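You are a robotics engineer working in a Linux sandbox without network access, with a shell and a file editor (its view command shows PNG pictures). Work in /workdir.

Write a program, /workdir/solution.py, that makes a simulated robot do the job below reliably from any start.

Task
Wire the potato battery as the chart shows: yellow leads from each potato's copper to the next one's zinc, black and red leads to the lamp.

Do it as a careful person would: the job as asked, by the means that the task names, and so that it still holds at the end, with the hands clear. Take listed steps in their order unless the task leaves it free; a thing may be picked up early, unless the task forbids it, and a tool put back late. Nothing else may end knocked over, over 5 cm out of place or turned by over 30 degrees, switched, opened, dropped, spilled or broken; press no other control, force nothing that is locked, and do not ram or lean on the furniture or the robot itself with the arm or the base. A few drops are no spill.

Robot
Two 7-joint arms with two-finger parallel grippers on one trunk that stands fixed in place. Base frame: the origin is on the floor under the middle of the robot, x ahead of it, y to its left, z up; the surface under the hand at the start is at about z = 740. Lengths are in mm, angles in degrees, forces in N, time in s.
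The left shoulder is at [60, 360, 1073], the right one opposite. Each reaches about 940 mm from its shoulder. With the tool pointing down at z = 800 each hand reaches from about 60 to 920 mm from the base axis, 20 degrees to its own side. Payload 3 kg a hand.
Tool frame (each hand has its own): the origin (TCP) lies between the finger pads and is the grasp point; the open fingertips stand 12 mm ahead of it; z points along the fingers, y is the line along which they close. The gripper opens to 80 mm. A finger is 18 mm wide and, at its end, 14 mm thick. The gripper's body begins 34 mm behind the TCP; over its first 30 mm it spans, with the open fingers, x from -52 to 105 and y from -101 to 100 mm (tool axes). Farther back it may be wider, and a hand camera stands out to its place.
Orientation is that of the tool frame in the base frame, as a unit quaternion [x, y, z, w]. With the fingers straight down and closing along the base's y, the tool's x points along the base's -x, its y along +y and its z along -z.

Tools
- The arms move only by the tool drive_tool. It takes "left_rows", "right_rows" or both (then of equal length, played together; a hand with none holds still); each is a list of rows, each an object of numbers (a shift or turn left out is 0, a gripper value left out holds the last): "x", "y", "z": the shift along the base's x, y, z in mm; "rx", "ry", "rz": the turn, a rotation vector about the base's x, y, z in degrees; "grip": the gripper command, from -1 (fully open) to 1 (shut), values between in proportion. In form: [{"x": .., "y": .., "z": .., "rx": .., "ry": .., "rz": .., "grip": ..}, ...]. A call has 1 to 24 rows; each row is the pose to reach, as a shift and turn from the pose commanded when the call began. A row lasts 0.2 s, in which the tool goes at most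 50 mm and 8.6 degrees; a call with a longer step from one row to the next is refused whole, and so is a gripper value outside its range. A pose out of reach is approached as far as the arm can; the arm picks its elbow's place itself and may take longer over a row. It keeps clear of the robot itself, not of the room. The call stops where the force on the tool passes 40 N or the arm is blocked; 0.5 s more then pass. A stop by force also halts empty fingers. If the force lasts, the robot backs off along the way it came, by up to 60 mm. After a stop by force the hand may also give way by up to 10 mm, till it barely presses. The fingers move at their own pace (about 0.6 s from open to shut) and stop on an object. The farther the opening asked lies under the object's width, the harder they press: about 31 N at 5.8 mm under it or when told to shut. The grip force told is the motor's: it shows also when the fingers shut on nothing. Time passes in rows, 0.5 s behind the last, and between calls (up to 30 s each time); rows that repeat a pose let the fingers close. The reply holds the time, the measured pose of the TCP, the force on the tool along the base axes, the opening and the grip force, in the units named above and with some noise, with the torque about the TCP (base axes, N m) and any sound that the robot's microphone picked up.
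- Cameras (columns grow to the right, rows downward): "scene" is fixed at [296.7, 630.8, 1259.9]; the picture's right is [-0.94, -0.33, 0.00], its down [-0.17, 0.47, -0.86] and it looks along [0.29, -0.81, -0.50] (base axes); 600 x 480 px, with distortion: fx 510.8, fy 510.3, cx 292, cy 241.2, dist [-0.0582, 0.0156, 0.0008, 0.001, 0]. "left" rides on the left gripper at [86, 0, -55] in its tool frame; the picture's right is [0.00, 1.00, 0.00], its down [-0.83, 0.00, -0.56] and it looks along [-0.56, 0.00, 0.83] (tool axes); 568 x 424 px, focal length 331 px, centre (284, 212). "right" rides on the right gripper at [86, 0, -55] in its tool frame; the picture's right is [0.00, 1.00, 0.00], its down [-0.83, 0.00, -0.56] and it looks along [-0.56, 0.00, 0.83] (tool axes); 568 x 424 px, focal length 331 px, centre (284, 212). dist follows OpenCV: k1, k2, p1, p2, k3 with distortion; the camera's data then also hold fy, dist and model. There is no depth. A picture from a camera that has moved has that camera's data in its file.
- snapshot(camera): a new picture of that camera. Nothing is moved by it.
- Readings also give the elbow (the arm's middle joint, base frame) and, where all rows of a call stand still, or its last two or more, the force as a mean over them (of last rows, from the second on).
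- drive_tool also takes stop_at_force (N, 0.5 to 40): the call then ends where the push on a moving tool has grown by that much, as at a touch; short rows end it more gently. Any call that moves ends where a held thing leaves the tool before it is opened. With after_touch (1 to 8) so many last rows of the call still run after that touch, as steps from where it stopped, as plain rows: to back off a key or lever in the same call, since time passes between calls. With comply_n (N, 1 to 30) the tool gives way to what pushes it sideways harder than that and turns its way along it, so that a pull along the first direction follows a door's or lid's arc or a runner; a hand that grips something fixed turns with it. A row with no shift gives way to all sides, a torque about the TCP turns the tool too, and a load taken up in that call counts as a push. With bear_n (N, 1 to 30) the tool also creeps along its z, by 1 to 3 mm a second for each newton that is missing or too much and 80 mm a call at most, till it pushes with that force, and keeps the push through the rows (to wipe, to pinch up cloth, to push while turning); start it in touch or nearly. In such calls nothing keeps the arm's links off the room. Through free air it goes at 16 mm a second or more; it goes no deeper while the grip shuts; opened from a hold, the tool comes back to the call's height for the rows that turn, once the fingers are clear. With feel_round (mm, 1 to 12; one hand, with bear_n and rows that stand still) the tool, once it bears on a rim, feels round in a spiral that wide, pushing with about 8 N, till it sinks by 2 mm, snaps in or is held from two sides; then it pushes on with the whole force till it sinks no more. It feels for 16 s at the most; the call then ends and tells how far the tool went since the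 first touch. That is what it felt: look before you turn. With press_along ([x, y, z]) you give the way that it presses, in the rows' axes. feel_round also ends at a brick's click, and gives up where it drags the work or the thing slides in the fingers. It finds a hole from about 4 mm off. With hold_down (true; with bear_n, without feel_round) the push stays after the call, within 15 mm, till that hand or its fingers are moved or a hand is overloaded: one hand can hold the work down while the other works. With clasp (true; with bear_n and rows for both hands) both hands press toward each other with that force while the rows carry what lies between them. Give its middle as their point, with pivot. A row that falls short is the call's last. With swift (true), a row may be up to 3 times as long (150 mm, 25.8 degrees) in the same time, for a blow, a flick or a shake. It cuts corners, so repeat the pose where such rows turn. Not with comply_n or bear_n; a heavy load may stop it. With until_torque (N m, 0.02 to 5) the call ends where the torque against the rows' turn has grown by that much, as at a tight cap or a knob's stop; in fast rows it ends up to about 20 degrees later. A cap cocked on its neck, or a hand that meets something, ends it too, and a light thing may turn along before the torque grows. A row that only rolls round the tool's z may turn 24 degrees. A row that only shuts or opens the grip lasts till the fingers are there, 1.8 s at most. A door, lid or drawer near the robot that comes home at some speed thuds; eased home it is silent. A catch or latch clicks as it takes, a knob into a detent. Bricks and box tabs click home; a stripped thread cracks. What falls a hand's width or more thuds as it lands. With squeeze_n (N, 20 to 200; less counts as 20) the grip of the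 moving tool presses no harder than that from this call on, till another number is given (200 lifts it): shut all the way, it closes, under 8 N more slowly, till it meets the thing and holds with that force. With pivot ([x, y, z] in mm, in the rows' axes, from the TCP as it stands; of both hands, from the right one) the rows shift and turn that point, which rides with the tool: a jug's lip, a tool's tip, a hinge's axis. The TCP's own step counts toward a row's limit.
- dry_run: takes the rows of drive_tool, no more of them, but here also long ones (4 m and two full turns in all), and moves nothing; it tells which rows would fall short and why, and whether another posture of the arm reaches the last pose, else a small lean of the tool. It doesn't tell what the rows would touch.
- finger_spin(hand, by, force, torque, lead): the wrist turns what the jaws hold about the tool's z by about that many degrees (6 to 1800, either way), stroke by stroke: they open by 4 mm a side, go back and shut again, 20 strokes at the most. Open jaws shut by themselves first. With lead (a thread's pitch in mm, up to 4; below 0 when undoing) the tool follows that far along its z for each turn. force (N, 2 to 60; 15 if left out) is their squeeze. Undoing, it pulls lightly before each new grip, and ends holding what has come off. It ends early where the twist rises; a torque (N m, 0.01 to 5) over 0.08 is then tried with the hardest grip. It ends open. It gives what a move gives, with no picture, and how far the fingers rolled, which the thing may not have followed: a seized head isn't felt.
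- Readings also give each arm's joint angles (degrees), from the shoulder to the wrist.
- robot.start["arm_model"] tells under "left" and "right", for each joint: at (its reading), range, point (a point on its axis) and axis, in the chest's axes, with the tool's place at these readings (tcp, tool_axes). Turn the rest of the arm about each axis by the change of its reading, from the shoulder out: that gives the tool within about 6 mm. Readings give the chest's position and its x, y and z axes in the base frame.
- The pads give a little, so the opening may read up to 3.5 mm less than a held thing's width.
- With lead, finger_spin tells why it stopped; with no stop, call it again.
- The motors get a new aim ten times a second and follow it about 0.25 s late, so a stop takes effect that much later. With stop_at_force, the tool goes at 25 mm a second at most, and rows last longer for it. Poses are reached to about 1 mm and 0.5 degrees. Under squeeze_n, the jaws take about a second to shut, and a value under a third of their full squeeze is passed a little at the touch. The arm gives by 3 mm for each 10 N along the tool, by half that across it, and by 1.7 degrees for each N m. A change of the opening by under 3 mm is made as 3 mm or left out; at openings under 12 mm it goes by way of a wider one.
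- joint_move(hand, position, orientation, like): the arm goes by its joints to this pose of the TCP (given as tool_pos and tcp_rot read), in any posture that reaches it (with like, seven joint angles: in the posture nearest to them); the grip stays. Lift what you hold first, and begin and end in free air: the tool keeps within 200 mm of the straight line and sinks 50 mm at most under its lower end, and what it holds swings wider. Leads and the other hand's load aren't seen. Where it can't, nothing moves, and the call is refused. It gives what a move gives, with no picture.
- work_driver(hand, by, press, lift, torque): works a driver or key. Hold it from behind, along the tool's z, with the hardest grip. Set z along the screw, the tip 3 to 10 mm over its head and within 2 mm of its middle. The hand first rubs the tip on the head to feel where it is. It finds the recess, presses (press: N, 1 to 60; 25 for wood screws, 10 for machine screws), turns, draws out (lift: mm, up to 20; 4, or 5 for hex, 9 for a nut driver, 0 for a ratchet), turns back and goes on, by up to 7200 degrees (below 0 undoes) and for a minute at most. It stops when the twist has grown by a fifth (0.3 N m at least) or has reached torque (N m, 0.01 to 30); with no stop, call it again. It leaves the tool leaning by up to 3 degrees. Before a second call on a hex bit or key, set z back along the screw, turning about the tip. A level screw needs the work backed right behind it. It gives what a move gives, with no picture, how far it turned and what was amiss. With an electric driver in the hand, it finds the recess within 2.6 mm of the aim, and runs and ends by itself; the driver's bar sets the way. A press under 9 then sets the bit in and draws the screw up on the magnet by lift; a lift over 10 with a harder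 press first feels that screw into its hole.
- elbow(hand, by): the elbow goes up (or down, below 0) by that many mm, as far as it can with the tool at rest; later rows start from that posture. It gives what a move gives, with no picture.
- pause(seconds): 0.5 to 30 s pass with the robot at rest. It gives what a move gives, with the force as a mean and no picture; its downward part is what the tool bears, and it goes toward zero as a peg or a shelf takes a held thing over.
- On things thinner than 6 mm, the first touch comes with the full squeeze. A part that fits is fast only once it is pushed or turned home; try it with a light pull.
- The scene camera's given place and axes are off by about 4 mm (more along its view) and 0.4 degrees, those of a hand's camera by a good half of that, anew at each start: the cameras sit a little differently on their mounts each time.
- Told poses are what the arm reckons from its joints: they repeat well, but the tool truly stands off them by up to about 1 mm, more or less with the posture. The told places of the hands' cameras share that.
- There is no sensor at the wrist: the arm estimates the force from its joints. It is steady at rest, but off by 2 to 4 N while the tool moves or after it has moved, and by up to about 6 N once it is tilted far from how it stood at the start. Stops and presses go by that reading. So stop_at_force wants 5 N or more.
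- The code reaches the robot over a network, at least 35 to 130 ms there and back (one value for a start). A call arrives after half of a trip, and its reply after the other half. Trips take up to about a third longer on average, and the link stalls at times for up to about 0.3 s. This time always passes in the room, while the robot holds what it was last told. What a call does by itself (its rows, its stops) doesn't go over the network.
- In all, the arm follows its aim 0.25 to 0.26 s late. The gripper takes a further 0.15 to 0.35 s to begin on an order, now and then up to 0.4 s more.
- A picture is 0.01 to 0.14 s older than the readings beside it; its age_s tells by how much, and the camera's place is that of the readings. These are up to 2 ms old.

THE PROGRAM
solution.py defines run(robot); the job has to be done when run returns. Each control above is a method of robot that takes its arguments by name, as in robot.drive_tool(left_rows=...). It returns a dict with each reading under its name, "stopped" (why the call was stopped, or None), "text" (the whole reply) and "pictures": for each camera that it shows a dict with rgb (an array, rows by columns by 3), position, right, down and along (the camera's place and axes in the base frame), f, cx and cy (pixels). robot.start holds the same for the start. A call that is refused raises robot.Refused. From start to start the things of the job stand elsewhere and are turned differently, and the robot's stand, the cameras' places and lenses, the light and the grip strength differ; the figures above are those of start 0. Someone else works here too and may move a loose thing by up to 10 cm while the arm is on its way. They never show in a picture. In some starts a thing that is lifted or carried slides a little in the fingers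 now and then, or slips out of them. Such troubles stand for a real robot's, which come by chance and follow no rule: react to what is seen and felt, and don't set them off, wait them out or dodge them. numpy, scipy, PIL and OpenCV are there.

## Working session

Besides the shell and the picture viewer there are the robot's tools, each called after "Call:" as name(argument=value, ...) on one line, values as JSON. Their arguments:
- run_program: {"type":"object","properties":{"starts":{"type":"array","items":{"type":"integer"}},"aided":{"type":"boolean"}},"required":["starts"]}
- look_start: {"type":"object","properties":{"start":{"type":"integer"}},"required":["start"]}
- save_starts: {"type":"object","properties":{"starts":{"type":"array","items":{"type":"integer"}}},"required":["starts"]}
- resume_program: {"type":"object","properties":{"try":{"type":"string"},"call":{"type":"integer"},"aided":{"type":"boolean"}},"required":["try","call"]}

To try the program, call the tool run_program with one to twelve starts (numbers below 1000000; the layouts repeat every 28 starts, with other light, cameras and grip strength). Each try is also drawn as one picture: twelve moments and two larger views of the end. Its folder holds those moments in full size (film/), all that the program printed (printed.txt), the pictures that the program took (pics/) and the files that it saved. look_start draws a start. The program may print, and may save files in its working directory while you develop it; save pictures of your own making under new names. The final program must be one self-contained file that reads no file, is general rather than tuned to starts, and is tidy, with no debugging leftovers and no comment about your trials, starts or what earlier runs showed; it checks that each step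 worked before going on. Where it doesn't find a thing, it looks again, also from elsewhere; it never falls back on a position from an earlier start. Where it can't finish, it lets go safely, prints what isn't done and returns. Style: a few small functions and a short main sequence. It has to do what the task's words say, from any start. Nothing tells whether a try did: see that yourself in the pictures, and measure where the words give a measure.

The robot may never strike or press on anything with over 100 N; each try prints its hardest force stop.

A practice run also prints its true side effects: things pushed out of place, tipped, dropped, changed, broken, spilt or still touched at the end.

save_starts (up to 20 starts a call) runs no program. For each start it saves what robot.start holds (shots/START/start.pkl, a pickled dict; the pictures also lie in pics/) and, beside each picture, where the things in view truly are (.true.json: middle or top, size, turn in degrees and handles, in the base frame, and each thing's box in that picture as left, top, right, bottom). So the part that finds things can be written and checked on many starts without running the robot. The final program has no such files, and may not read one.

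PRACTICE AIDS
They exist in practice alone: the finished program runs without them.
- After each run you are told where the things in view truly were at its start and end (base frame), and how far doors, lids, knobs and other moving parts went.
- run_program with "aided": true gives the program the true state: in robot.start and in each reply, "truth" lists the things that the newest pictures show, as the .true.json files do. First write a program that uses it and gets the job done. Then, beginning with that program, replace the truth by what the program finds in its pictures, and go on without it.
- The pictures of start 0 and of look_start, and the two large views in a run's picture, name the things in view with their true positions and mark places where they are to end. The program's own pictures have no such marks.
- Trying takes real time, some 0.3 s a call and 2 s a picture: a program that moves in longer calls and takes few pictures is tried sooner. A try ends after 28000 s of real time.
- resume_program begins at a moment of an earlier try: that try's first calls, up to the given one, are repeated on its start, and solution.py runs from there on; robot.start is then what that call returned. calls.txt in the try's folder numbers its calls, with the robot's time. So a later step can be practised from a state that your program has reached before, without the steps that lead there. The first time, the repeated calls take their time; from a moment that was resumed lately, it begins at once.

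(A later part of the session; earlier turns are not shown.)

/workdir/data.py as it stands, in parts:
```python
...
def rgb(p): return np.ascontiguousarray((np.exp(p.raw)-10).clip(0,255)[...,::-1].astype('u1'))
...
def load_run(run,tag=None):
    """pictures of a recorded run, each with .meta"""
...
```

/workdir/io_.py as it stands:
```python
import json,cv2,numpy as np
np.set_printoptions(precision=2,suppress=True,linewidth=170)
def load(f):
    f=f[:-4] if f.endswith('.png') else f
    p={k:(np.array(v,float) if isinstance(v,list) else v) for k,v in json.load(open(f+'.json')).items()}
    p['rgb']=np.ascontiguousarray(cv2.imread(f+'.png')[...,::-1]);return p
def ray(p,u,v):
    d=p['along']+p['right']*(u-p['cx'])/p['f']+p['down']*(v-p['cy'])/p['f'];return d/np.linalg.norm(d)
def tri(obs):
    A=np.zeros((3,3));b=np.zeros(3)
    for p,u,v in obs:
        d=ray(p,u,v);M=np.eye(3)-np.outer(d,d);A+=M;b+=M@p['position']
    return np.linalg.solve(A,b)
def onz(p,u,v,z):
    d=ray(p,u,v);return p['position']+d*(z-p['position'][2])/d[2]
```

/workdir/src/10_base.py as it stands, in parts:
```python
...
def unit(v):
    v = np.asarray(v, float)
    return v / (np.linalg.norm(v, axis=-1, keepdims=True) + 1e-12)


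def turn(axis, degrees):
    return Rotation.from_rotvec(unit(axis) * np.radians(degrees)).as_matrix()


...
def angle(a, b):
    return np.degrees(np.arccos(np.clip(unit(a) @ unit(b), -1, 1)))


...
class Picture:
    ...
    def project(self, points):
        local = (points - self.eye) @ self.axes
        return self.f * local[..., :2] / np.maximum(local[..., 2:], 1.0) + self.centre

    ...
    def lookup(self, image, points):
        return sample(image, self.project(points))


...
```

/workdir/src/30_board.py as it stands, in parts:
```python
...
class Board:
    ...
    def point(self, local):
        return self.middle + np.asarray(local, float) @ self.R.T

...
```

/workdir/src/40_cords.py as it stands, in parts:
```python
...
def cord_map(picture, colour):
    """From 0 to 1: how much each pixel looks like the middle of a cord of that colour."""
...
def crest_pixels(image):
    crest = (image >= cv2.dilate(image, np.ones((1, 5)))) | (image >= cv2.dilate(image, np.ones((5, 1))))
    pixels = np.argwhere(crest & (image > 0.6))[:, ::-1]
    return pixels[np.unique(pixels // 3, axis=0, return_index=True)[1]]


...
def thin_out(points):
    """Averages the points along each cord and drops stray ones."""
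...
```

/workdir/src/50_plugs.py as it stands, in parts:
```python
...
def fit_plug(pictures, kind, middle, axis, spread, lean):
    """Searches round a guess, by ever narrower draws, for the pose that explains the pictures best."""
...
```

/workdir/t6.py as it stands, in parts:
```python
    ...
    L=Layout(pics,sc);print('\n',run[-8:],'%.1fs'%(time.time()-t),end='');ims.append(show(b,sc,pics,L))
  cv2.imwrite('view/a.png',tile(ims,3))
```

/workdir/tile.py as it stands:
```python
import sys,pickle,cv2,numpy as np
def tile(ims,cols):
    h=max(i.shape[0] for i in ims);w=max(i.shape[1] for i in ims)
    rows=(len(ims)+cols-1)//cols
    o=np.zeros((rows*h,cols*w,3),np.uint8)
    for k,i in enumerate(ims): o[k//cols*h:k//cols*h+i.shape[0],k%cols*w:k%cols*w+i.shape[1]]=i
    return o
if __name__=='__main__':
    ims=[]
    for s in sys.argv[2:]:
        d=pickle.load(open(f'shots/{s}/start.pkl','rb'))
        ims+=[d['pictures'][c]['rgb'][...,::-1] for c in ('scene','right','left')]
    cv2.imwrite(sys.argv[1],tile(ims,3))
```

Call:
run_program(starts=[0,5,20,12], aided=true)

```text
start 0: the program ran to its end; ended at 394 s after 247 calls; force stops 0; side effects: none; picture: runs/017_start0/film.png
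truly, at the start (base frame, mm): black lead middle [454.0, 121.0, 748.0]; black lamp plug middle [465.0, 39.0, 746.0], turned -12.0 degrees; zinc nail plug middle [514.0, 225.0, 746.0], turned 71.0 degrees; red lead middle [550.0, 76.0, 746.0]; red lamp plug middle [630.0, 88.0, 746.0], turned 73.0 degrees; copper strip plug middle [473.0, 96.0, 746.0], turned 88.0 degrees; yellow lead middle [716.0, 210.0, 746.0]; copper strip plug middle [654.0, 167.0, 746.0], turned 6.0 degrees; zinc nail plug middle [690.0, 181.0, 746.0], turned -176.0 degrees; yellow lead middle [424.0, -277.0, 753.0]; copper strip plug middle [430.0, -364.0, 746.0], turned 142.0 degrees; zinc nail plug middle [432.0, -193.0, 747.0], turned -157.0 degrees; yellow lead middle [451.0, -207.0, 755.0]; copper strip plug middle [468.0, -159.0, 746.0], turned 104.0 degrees; zinc nail plug middle [419.0, -246.0, 746.0], turned -113.0 degrees; yellow lead middle [596.0, -464.0, 755.0]
truly, at the end (base frame, mm): black lead middle [454.0, 121.0, 748.0]; black lamp plug middle [465.0, 39.0, 746.0], turned -12.0 degrees; zinc nail plug middle [514.0, 225.0, 746.0], turned 71.0 degrees; red lead middle [550.0, 76.0, 746.0]; copper strip plug middle [473.0, 96.0, 746.0], turned 88.0 degrees; yellow lead middle [716.0, 210.0, 746.0]; copper strip plug middle [654.0, 167.0, 746.0], turned 6.0 degrees; zinc nail plug middle [690.0, 181.0, 746.0], turned -176.0 degrees; yellow lead middle [424.0, -277.0, 753.0]; copper strip plug middle [430.0, -364.0, 746.0], turned 142.0 degrees; zinc nail plug middle [432.0, -193.0, 747.0], turned -157.0 degrees; yellow lead middle [451.0, -207.0, 755.0]; copper strip plug middle [468.0, -159.0, 746.0], turned 104.0 degrees; zinc nail plug middle [419.0, -246.0, 746.0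], turned -113.0 degrees; yellow lead middle [596.0, -464.0, 755.0]; zinc nail plug middle [619.0, -450.0, 746.0], turned 156.0 degrees
board [ 605.66 -172.63  787.32] 60.9
grasp right None [ 698.35 -405.69  774.99] -12 [ 0.  0. -1.] 104.1
down [-0.25 -0.21 -0.39] right t 123.1  [698.1, -405.9, 780.6] F [0.2, -1.3, 0.8] w 13.2 []
shut right t 124.3  [698.1, -405.9, 780.6] F [0.3, -1.5, 0.8] w 0.5 []
hang [] 0.5
grasp right None [669.88  12.75 788.82] 19 [ 0.  0. -1.] 214.6
down [ 0.22 -0.15  3.88] right t 234.7 stopped in row 10 (right hand): the forc [670.1, 12.6, 803.3] F [-1.2, -1.3, 1.1] w 12.7 []
shut right t 235.9  [670.1, 12.6, 803.3] F [-1.2, -1.3, 0.9] w 0.0 []
hang [] 0.0
grasp right None [ 609.83 -573.06  746.21] 30 [ 0.  0. -1.] 324.5
down [0.27 0.56 0.09] right t 344.2  [610.1, -572.5, 752.3] F [0.2, -1.5, 2.0] w 13.0 []
shut right t 345.4  [610.2, -572.6, 752.3] F [0.2, -1.3, 2.3] w 0.7 []
hang [] 1.0

start 5: the program ran to its end; ended at 468 s after 316 calls; force stops 0; side effects: none; picture: runs/017_start5/film.png
truly, at the start (base frame, mm): black lead middle [559.0, 84.0, 772.0]; black lamp plug middle [674.0, 25.0, 746.0], turned -38.0 degrees; zinc nail plug middle [405.0, 71.0, 746.0], turned 159.0 degrees; red lead middle [473.0, 80.0, 755.0]; red lamp plug middle [509.0, 121.0, 746.0], turned 108.0 degrees; copper strip plug middle [389.0, 25.0, 746.0], turned -128.0 degrees; yellow lead middle [685.0, 63.0, 749.0]; copper strip plug middle [687.0, 64.0, 746.0], turned -81.0 degrees; zinc nail plug middle [685.0, -67.0, 746.0], turned -150.0 degrees; yellow lead middle [755.0, -370.0, 755.0]; copper strip plug middle [768.0, -346.0, 746.0], turned 62.0 degrees; zinc nail plug middle [757.0, -390.0, 746.0], turned -45.0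 degrees; yellow lead middle [387.0, -167.0, 755.0]; copper strip plug middle [400.0, -138.0, 746.0], turned 38.0 degrees; zinc nail plug middle [401.0, -184.0, 746.0], turned 18.0 degrees; yellow lead middle [564.0, -243.0, 764.0]
truly, at the end (base frame, mm): black lead middle [589.0, -513.0, 765.0]; black lamp plug middle [556.0, -544.0, 747.0], turned -72.0 degrees; zinc nail plug middle [469.0, -501.0, 747.0], turned 57.0 degrees; red lead middle [474.0, 83.0, 755.0]; copper strip plug middle [391.0, 26.0, 747.0], turned -124.0 degrees; yellow lead middle [685.0, 63.0, 749.0]; copper strip plug middle [687.0, 65.0, 747.0], turned -81.0 degrees; zinc nail plug middle [685.0, -67.0, 747.0], turned -150.0 degrees; yellow lead middle [588.0, -530.0, 765.0]; copper strip plug middle [535.0, -510.0, 746.0], turned -75.0 degrees; zinc nail plug middle [482.0, -538.0, 747.0], turned -54.0 degrees; yellow lead middle [387.0, -167.0, 755.0]; copper strip plug middle [400.0, -138.0, 746.0], turned 38.0 degrees; zinc nail plug middle [401.0, -184.0, 746.0], turned 18.0 degrees; yellow lead middle [533.0, -574.0, 745.0]; copper strip plug middle [449.0, -557.0, 747.0], turned -82.0 degrees
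board [ 554.21 -122.21  786.97] 61.9
grasp right None [ 673.97 -227.9   763.7 ] -23 [ 0.  0. -1.] 108.8
down [-0.07 -0.3  -0.8 ] right t 126.4  [673.9, -228.2, 768.9] F [-1.1, 0.6, -2.0] w 13.0 []
shut right t 127.7  [673.8, -228.3, 769.0] F [-2.1, 0.4, -1.6] w 1.4 []
hang [('copper strip plug', array([-16.21,  -8.  ,  50.  ]), 46)] 1.4
 sw 160.2 [array([1.79, 1.  , 0.  ])]
 sw 161.5 [array([0.79, 0.  , 0.  ])]
 sw 162.8 [array([0.79, 0.  , 0.  ])]
 near [(array([-0.21,  0.  ,  0.  ]), -135.0, 46)]
 near [(array([-0.21,  1.  ,  0.  ]), -74.0, 46)]
grasp right None [617.37  61.57 789.97] 22 [ 0.  0. -1.] 242.4
down [ 0.43 -0.47  2.83] right t 262.1 stopped in row 10 (right hand): the forc [617.8, 61.1, 803.4] F [-0.7, 0.6, 1.3] w 22.0 []
shut right t 263.4  [619.0, 61.5, 804.4] F [3.2, 1.3, 1.5] w 0.4 []
hang [('zinc nail plug', array([-15.21,  12.  ,  83.  ]), 24), ('black lamp plug', array([  6.79,  -6.  , 209.  ]), 29)] 0.4
 sw 294.8 [array([-0.21,  0.  , -1.  ])]
 sw 296.0 [array([-0.21,  0.  ,  0.  ])]
 sw 297.3 [array([-0.21,  0.  ,  0.  ])]
 near [(array([-0.21,  0.  , -1.  ]), 114.0, 24)]
 near [(array([ 0.79,  0.  , -1.  ]), 54.0, 24)]
grasp right None [ 737.73 -355.68  747.26] 16 [ 0.31  0.14 -0.94] 373.1
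down [ 0.54 -0.07  0.85] right t 392.1  [735.6, -356.9, 756.1] F [0.6, -0.5, 0.3] w 21.2 []
shut right t 393.4  [734.6, -357.6, 754.4] F [-0.5, -1.9, -0.6] w 1.1 []
hang [('zinc nail plug', array([-15.21, -10.  ,  98.  ]), 16), ('copper strip plug', array([  6.79,   8.  , 202.  ]), 17)] 1.1
 sw 429.3 [array([0.79, 0.  , 0.  ])]
 sw 430.6 [array([ 0.79, -1.  ,  0.  ])]
 sw 431.9 [array([ 0.79, -1.  ,  0.  ])]
 near [(array([0.79, 0.  , 0.  ]), 162.0, 16)]
 near [(array([-0.21,  0.  ,  0.  ]), -138.0, 16)]

start 20: the program ran to its end; ended at 444 s after 293 calls; force stops 0; side effects: none; picture: runs/017_start20/film.png
truly, at the start (base frame, mm): black lead middle [363.0, -62.0, 745.0]; black lamp plug middle [365.0, -84.0, 746.0], turned -17.0 degrees; zinc nail plug middle [324.0, -52.0, 746.0], turned 165.0 degrees; red lead middle [583.0, 110.0, 767.0]; red lamp plug middle [647.0, 46.0, 746.0], turned -28.0 degrees; copper strip plug middle [507.0, 65.0, 775.0], turned -94.0 degrees; yellow lead middle [384.0, 35.0, 758.0]; copper strip plug middle [333.0, 21.0, 746.0], turned 167.0 degrees; zinc nail plug middle [402.0, 15.0, 746.0], turned -95.0 degrees; yellow lead middle [405.0, -442.0, 765.0]; copper strip plug middle [311.0, -462.0, 746.0], turned 172.0 degrees; zinc nail plug middle [529.0, -397.0, 746.0], turned 84.0 degrees; yellow lead middle [352.0, -286.0, 751.0]; copper strip plug middle [325.0, -199.0, 746.0], turned -144.0 degrees; zinc nail plug middle [351.0, -296.0, 748.0], turned 38.0 degrees; yellow lead middle [697.0, -481.0, 755.0]
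truly, at the end (base frame, mm): black lead middle [363.0, -62.0, 745.0]; black lamp plug middle [367.0, -84.0, 747.0], turned -16.0 degrees; zinc nail plug middle [324.0, -52.0, 747.0], turned 165.0 degrees; red lead middle [583.0, 110.0, 767.0]; red lamp plug middle [647.0, 46.0, 746.0], turned -28.0 degrees; copper strip plug middle [507.0, 65.0, 775.0], turned -94.0 degrees; yellow lead middle [384.0, 35.0, 758.0]; copper strip plug middle [333.0, 21.0, 746.0], turned 167.0 degrees; zinc nail plug middle [402.0, 15.0, 746.0], turned -95.0 degrees; yellow lead middle [495.0, -658.0, 755.0]; copper strip plug middle [424.0, -608.0, 750.0], turned -54.0 degrees; zinc nail plug middle [578.0, -595.0, 747.0], turned 115.0 degrees; yellow lead middle [352.0, -286.0, 751.0]; copper strip plug middle [325.0, -199.0, 746.0], turned -144.0 degrees; zinc nail plug middle [351.0, -296.0, 748.0], turned 38.0 degrees; yellow lead middle [535.0, -600.0, 757.0]
board [ 505.69 -222.79  787.62] 62.2
grasp right None [ 680.95 -456.76  752.26] -10 [ 0.34  0.09 -0.94] 103.1
down [ 0.31  0.17 -0.5 ] right t 121.7  [677.7, -457.6, 761.7] F [1.5, 0.9, 0.9] w 13.0 []
shut right t 122.9  [677.7, -457.6, 761.7] F [1.5, 0.9, 0.9] w 1.1 []
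hang [('copper strip plug', array([ 14.31,   5.  , 210.  ]), 16)] 1.1
 sw 158.6 [array([-0.69,  0.  , -1.  ])]
 sw 159.8 [array([-0.69,  0.  , -1.  ])]
 sw 161.0 [array([-0.69,  0.  , -1.  ])]
 near [(array([-0.69,  0.  ,  0.  ]), 102.0, 16)]
 near [(array([-0.69, -1.  , -1.  ]), 162.0, 16)]
grasp right None [ 333.4  -101.74  744.04] 21 [ 0.07 -0.01 -1.  ] 238.2
down [-0.36  0.23  3.29] right t 258.0 stopped in row 9 (right hand): the force [332.3, -101.4, 757.9] F [0.8, 1.5, 0.8] w 13.0 []
shut right t 259.4  [332.4, -101.3, 757.8] F [0.9, 1.5, 0.8] w 0.0 []
hang [] 0.0
grasp right None [ 466.92 -407.66  771.07] 10 [ 0.  0. -1.] 350.4
down [ 0.58 -0.64 -0.27] right t 369.9  [467.5, -408.3, 779.3] F [0.5, 2.1, 3.7] w 12.6 []
shut right t 371.1  [467.4, -408.3, 779.3] F [-0.6, 0.4, 4.1] w 0.7 []
hang [('copper strip plug', array([ -7.69, -16.  ,  50.  ]), 16), ('zinc nail plug', array([ 12.31,  13.  , 250.  ]), 14)] 0.7
 sw 405.4 [array([-0.69, -4.  ,  0.  ])]
 sw 406.6 [array([ 0.31, -2.  ,  0.  ])]
 sw 407.9 [array([ 0.31, -2.  ,  0.  ])]
 near [(array([ 0.31, -1.  ,  0.  ]), -43.0, 16)]
 near [(array([ 0.31, -1.  ,  0.  ]), 17.0, 16)]

start 12: the program ran to its end; ended at 372 s after 252 calls; force stops 0; side effects: none; picture: runs/017_start12/film.png
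truly, at the start (base frame, mm): black lead middle [526.0, 274.0, 746.0]; black lamp plug middle [654.0, 252.0, 746.0], turned -34.0 degrees; zinc nail plug middle [347.0, 283.0, 746.0], turned -108.0 degrees; red lead middle [459.0, 312.0, 751.0]; red lamp plug middle [426.0, 269.0, 746.0], turned 56.0 degrees; copper strip plug middle [472.0, 279.0, 746.0], turned -76.0 degrees; yellow lead middle [594.0, 138.0, 752.0]; copper strip plug middle [579.0, 190.0, 746.0], turned 3.0 degrees; zinc nail plug middle [596.0, 0.0, 746.0], turned -15.0 degrees; yellow lead middle [582.0, -132.0, 760.0]; copper strip plug middle [579.0, -139.0, 746.0], turned 174.0 degrees; zinc nail plug middle [580.0, -50.0, 746.0], turned -131.0 degrees; yellow lead middle [391.0, -358.0, 755.0]; copper strip plug middle [355.0, -351.0, 746.0], turned 180.0 degrees; zinc nail plug middle [392.0, -349.0, 746.0], turned 152.0 degrees; yellow lead middle [310.0, -299.0, 759.0]
truly, at the end (base frame, mm): black lead middle [499.0, 368.0, 751.0]; black lamp plug middle [512.0, 329.0, 747.0], turned -138.0 degrees; zinc nail plug middle [366.0, 331.0, 747.0], turned -72.0 degrees; red lead middle [477.0, 314.0, 751.0]; red lamp plug middle [450.0, 272.0, 747.0], turned 62.0 degrees; copper strip plug middle [476.0, 280.0, 747.0], turned -81.0 degrees; yellow lead middle [594.0, 138.0, 752.0]; copper strip plug middle [579.0, 190.0, 747.0], turned 4.0 degrees; zinc nail plug middle [596.0, 0.0, 747.0], turned -15.0 degrees; yellow lead middle [584.0, -133.0, 760.0]; copper strip plug middle [580.0, -139.0, 747.0], turned -3.0 degrees; zinc nail plug middle [580.0, -50.0, 746.0], turned -131.0 degrees; yellow lead middle [391.0, -358.0, 755.0]; copper strip plug middle [355.0, -351.0, 746.0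], turned 180.0 degrees; zinc nail plug middle [392.0, -349.0, 746.0], turned 152.0 degrees; yellow lead middle [310.0, -299.0, 759.0]
board [454.24 -72.66 788.45] 62.2
grasp right None [ 576.95 -210.99  777.65] -17 [ 0.16 -0.01 -0.99] 107.6
down [ 0.27  0.14 -1.04] right t 125.9  [575.9, -210.8, 785.0] F [-0.3, -0.6, 0.7] w 22.2 []
shut right t 127.2  [575.9, -210.8, 785.1] F [-0.2, -0.6, 0.7] w 0.0 []
hang [] 0.0
grasp left None [625.85 277.89 744.11] 32 [ 0.  0. -1.] 217.3
down [ 0.85  0.41 -0.71] left t 236.2  [626.7, 278.3, 751.9] F [-0.2, 0.4, 0.7] w 13.2 []
shut left t 237.2  [626.7, 278.3, 751.9] F [0.4, 0.4, -0.3] w 0.3 []
hang [('zinc nail plug', array([-20.,  -4.,  49.]), 6), ('black lamp plug', array([ 18.,   2., 258.]), 23)] 0.3
 sw 270.3 [array([-2.,  0.,  0.])]
 sw 271.5 [array([0., 0., 0.])]
 sw 272.8 [array([0., 0., 0.])]
 near [(array([1., 0., 0.]), -55.0, 6)]
 near [(array([1., 0., 0.]), -115.0, 6)]
grasp right None [ 561.66 -192.72  765.75] -5 [ 0.04  0.06 -1.  ] 348.2
down [0.65 0.34 4.07] right t 366.8 stopped in row 9 (right hand): the force [561.9, -193.0, 780.4] F [1.3, 0.0, 0.4] w 12.9 []
SETBACK the hand met something above the lead
```

```bash
cd /workdir && cat > vw.py <<'E'
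from data import *
from tile import tile
def label(p,s):
    i=cv2.resize(rgb(p),None,fx=s,fy=s,interpolation=cv2.INTER_AREA if s<1 else cv2.INTER_CUBIC); cv2.putText(i,p.file.split('start')[1].split('/')[0]+' '+p.meta['tag']+' '+os.path.basename(p.file)[:-4],(4,14),0,.42,(0,255,0),1); return i
if __name__=='__main__':
    # vw.py cols scale regex runs...
    import re
    ims=[label(p,float(sys.argv[2])) for r in sys.argv[4:] for p in load_run(r,lambda t:re.match(sys.argv[3],t))]
    print(len(ims)); cv2.imwrite('view/a.png',tile(ims,int(sys.argv[1])))
E
python3 vw.py 6 0.56 'take|far' runs/017_start0 runs/017_start12
```

```text
31
```

View /workdir/view/a.png

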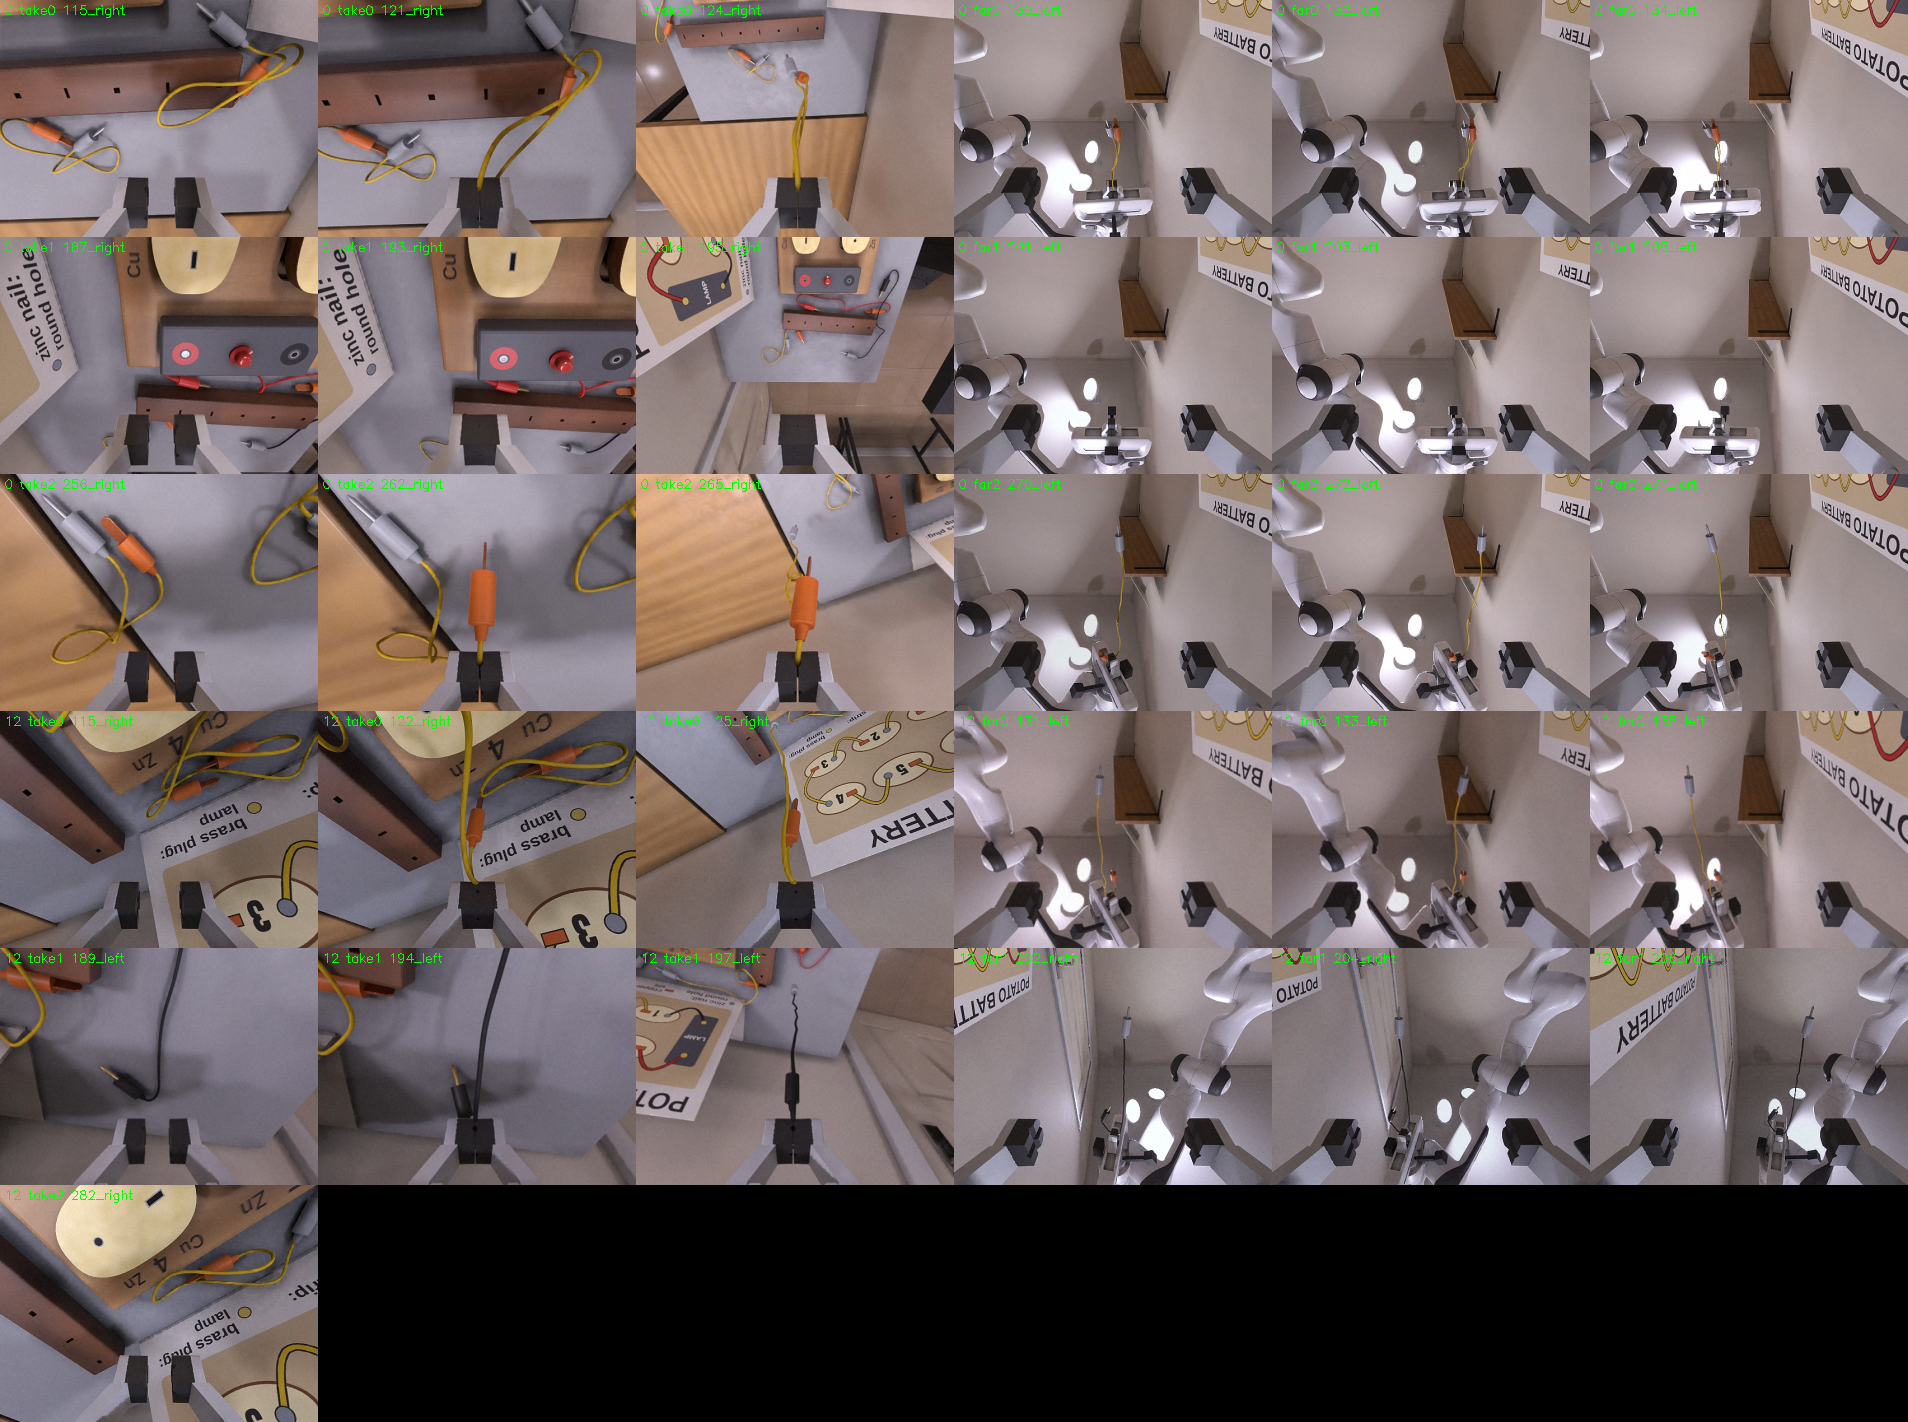

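```bash
cd /workdir && python3 - <<'E'
from vw import *
ims=[]
for r in ('5','20','12'):
    for p in load_run('runs/017_start'+r,lambda t:t.startswith('near')):
        T=sorted([t for t in p.meta['truth'] if 'plug' in t['name'] and t['centre'][2]>880],key=lambda t:t['centre'][2])
        u,v=p.project(np.array(T[0]['centre'])).astype(int); i=rgb(p)[max(v-75,0):v+75,u-52:u+52]; ims.append(cv2.resize(i,(156,225),interpolation=cv2.INTER_CUBIC))
cv2.imwrite('view/a.png',tile(ims,12))
E
```

```text
(no output)
```

View /workdir/view/a.png

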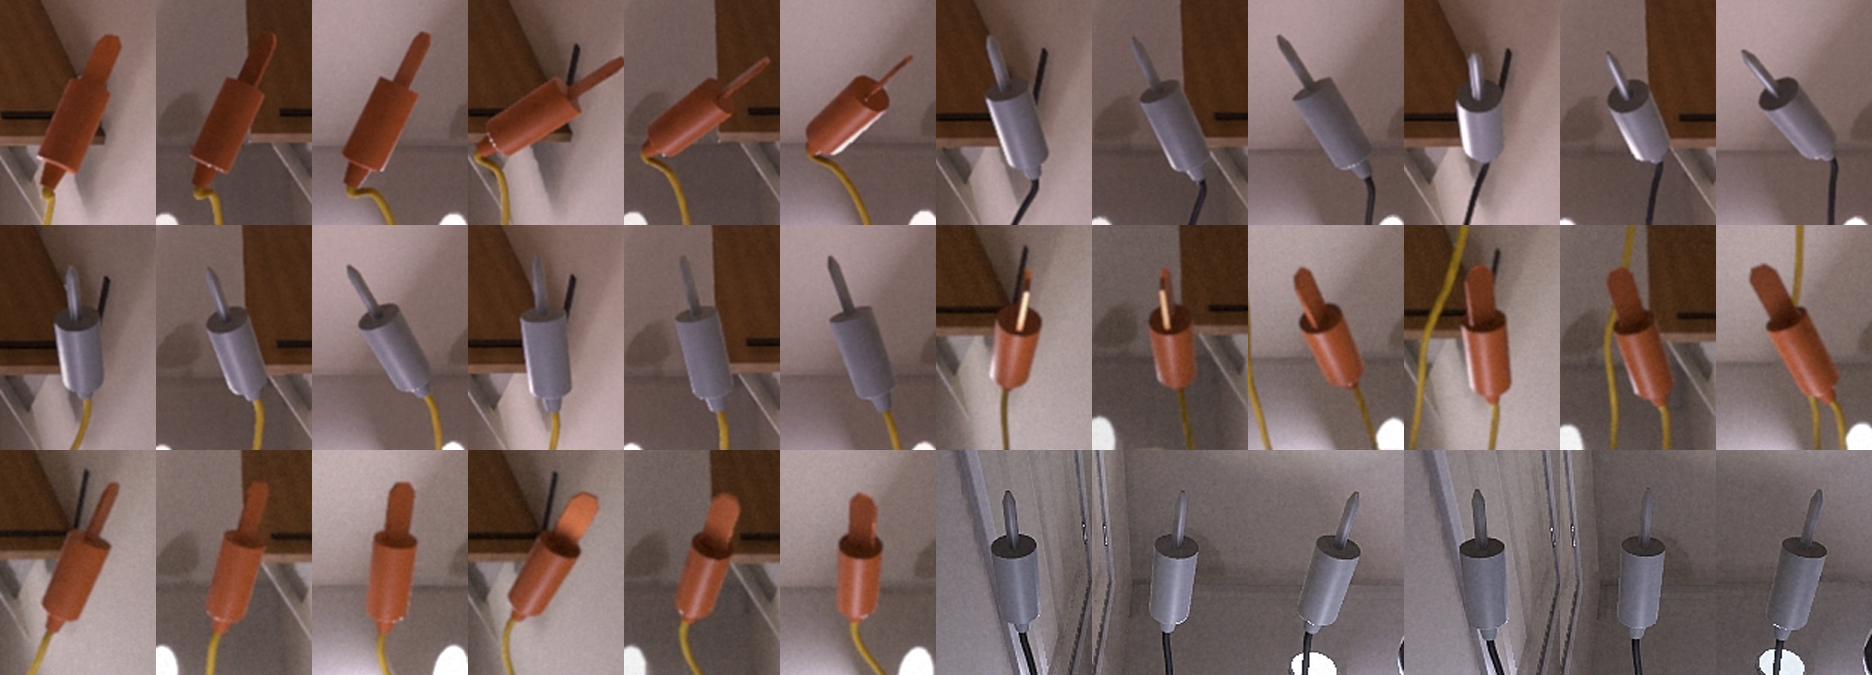

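```bash
cd /workdir && cat > src/55_hanging.py <<'E'


# ---------------------------------------------------------------- what hangs in the air

def hanging_cord(pictures, colour, top):
    """Points along the cord of one colour that hangs from a point; the pictures look along y."""
    maps, found = [cord_map(picture, colour) for picture in pictures], []
    for picture, image in zip(pictures, maps):
        rays = picture.ray(crest_pixels(image))[:, None]
        points = picture.eye + rays * (top[1] + np.arange(-90.0, 90)[:, None] - picture.eye[1]) / rays[..., 1:2]
        score = np.min([other.lookup(seen, points) for other, seen in zip(pictures, maps)], 0)
        score *= (np.abs(points[..., 0] - top[0]) < 90) & (np.abs(points[..., 2] - top[2] + 190) < 160)
        found.append(points[np.arange(len(points)), score.argmax(1)][score.max(1) > 0.45])
    return thin_out(np.concatenate(found))


def hanging_plugs(pictures, cord, kinds):
    """The plugs at a hanging cord's lower ends, the lowest first."""
    groups = cKDTree(cord).query_ball_point(cord, 9.0)
    ends = [point for point, group in zip(cord, groups) if point[2] <= cord[group, 2].min()]
    plugs = []
    for end in sorted(ends, key=lambda point: point[2])[:5]:
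        if not plugs or end[2] < plugs[0].middle[2] + 70:
            fits = [fit_plug(pictures, kind, end - 20 * Z, -Z, 6.0, 0.35) for kind in kinds]
            plug = max(fits, key=lambda fit: fit.score)
            print('   end', end, [(f.kind, round(f.score, 2), round(np.linalg.norm(f.at(-21) - end), 1)) for f in fits])
            if plug.score > 0.5 and all(np.linalg.norm(plug.middle - other.middle) > 10 for other in plugs):
                plugs.append(plug)
    return sorted(plugs, key=lambda plug: plug.middle[2])


def strip_direction(pictures, plug):
    """The direction of a copper strip's width, from how wide it looks in each picture."""
    first = unit(np.cross(plug.axis, X))
    options = np.array([turn(plug.axis, roll) @ first for roll in range(0, 180, 2)])
    offsets, misfit = np.arange(-7, 7.1, 0.2), 0
    for picture in pictures:
        across = unit(np.cross(plug.axis, plug.middle - picture.eye))
        profile = picture.lookup(picture.log, plug.at(BODY / 2 + np.arange(7.0, 13.5))[:, None] + offsets[:, None] * across).mean(0)
        facing = np.abs(options @ across)
        halves = 3.6 * facing + 0.6 * np.sqrt(1 - facing ** 2)
        misfit = misfit + np.array([min(band_misfit(profile, offsets - shift, half) for shift in np.arange(-1, 1.1, 0.25)) for half in halves])
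    return options[misfit.argmin()]


def band_misfit(profile, offsets, half):
    """How badly a band of one colour between two other colours explains a colour profile."""
    left, right = (1 / (1 + np.exp((half - side * offsets) / 0.2)) for side in (-1, 1))
    model = np.column_stack([left, right, 1 - left - right])
    return np.linalg.lstsq(model, profile, rcond=None)[1].sum() / (profile.var(0).sum() + 0.01)
E
cat > t9.py <<'E'
from vw import *
KINDS={'yellow':('zinc','copper'),'black':('zinc','black'),'red':('copper','red')}
def drawplug(i,p,plug,s=1):
    a=unit(np.cross(plug.axis,plug.middle-p.eye)); P=np.array([plug.at(u)+a*v for u,v in ((-13,-6.5),(13,-6.5),(13,6.5),(-13,6.5))])
    cv2.polylines(i,[((p.project(P)+.5)*s*16-8).astype('i4')],True,(0,255,0),1,shift=4); q=((p.project(plug.at([13,31]))+.5)*s).astype(int); cv2.circle(i,tuple(q[1]),1,(0,255,0),-1)
if __name__=='__main__':
  ims=[]
  for r in ('0','5','20','12'):
    for n,colour in enumerate(('yellow','black','yellow')):
        P=load_run('runs/017_start'+r,'far%d'%n)
        if not P: continue
        top=P[0].meta['poses'][OTHER[P[0].hand]][0]; t=time.time(); cord=hanging_cord(P,colour,top); print(r,n,len(cord),[len(hanging_cord(P,c,top)) for c in COLOURS])
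        plugs=hanging_plugs(P,cord,KINDS[colour]) if len(cord) else []
        T=sorted([t for t in P[0].meta['truth'] if 'plug' in t['name'] and t['centre'][2]>880],key=lambda t:t['centre'][2])
        if T and plugs: print('  far err',plugs[0].kind,T[0]['name'],plugs[0].at(5.5)-T[0]['centre'],round(angle(plugs[0].axis,-Z)),T[0]['tilt'],'%.1fs'%(time.time()-t))
        i=rgb(P[0])
        for q in P[0].project(cord).astype(int): i[q[1],q[0]]=(255,0,0)
        for pl in plugs: drawplug(i,P[0],pl)
        ims.append(i[60:340,200:380])
        for k in (0,1):
            P=load_run('runs/017_start'+r,'near%d_%d'%(n,k))
            if not P: continue
            T=sorted([t for t in P[0].meta['truth'] if 'plug' in t['name'] and t['centre'][2]>880],key=lambda t:t['centre'][2])[0]; kind=T['name'].split()[0]
            pl=fit_plug(P,kind,np.array(T['centre'])+[2,3,5],-Z,4,.3); s=''
            if kind=='copper': w=strip_direction(P,pl); s=round(np.degrees(np.arctan2(w[1],w[0]))%180)
            print('    near',kind,round(pl.score,2),pl.at(5.5)-T['centre'],round(angle(pl.axis,-Z)),T['tilt'],'az',round(np.degrees(np.arctan2(pl.axis[1],pl.axis[0]))),T['yaw'],'strip',s)
  cv2.imwrite('view/a.png',cv2.resize(tile(ims,6),None,fx=1.7,fy=1.7))
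E
python3 t9.py
```

```text
0 0 10 [10, 16, 0]
   end [ 602.18  -44.67 1177.69] [('zinc', np.float32(0.84), np.float64(45.4)), ('copper', np.float32(0.97), np.float64(15.6))]
0 1 0 [0, 0, 0]
0 2 59 [59, 10, 0]
   end [ 615.45  -61.8  1061.53] [('zinc', np.float32(0.92), np.float64(4.2)), ('copper', np.float32(0.44), np.float64(42.3))]
5 0 46 [46, 0, 0]
   end [ 570.57  -37.47 1062.81] [('zinc', np.float32(0.43), np.float64(5.9)), ('copper', np.float32(0.92), np.float64(41.5))]
   end [ 572.08  -47.8  1089.22] [('zinc', np.float32(0.4), np.float64(37.4)), ('copper', np.float32(0.82), np.float64(34.6))]
  far err copper copper strip plug [-2.22  6.23  2.34] 105 46 0.4s
    near copper 0.9 [ 0.04 -0.55 -1.7 ] 45 46 az -53 -135.0 strip 46
    near copper 0.79 [-0.7  -1.28 -0.9 ] 44 46 az 14 -74.0 strip 108
5 1 47 [0, 47, 0]
   end [ 589.49  -25.8  1096.47] [('zinc', np.float32(0.89), np.float64(3.0)), ('black', np.float32(0.51), np.float64(1.7))]
  far err zinc zinc nail plug [ 0.17  0.99 -0.16] 18 23 0.3s
    near zinc 0.82 [-0.8  -0.23 -0.23] 21 23 az -176 114.0 strip 
    near zinc 0.8 [-1.16  0.07 -0.4 ] 25 24 az 131 54.0 strip 
5 2 46 [46, 0, 0]
   end [ 587.29  -54.43 1116.6 ] [('zinc', np.float32(0.93), np.float64(5.2)), ('copper', np.float32(0.38), np.float64(4.4))]
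  far err zinc zinc nail plug [0.9  0.27 2.38] 23 16 0.3s
    near zinc 0.83 [-0.91  0.85 -0.6 ] 17 16 az 157 162.0 strip 
    near zinc 0.83 [-1.07  0.56 -0.91] 15 16 az -141 -138.0 strip 
20 0 33 [33, 0, 0]
   end [ 529.83  -53.35 1126.74] [('zinc', np.float32(0.87), np.float64(25.5)), ('copper', np.float32(0.34), np.float64(68.7))]
  far err zinc copper strip plug [ -26.56   -8.69 -122.53] 21 15 0.2s
    near copper 0.7 [-0.3  -0.01 -1.1 ] 17 15 az 104 102.0 strip 94
    near copper 0.75 [0.1  0.26 0.19] 14 16 az 169 162.0 strip 174
20 1 0 [0, 0, 0]
20 2 56 [56, 0, 0]
   end [ 530.87  -53.63 1066.39] [('zinc', np.float32(0.43), np.float64(3.1)), ('copper', np.float32(0.9), np.float64(4.1))]
  far err copper copper strip plug [-0.38  1.41 -0.74] 15 16 0.3s
    near copper 0.83 [-1.73 -0.68 10.95] 167 16 az 168 -43.0 strip 126
    near copper 0.73 [-1.89 -0.9   8.95] 163 16 az -139 17.0 strip 135
12 0 74 [74, 0, 0]
   end [ 477.41  -39.27 1058.47] [('zinc', np.float32(0.83), np.float64(2.8)), ('copper', np.float32(0.37), np.float64(46.8))]
12 1 45 [0, 45, 0]
   end [ 482.52  -44.17 1069.79] [('zinc', np.float32(0.86), np.float64(3.8)), ('black', np.float32(0.5), np.float64(45.4))]
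  far err zinc zinc nail plug [-0.25 -2.77  1.51] 11 6 0.3s
    near zinc 0.77 [ 0.02 -1.5  10.81] 174 6 az 45 -54.0 strip 
    near zinc 0.76 [ 0.18 -4.51 10.42] 177 6 az -38 -115.0 strip 
```

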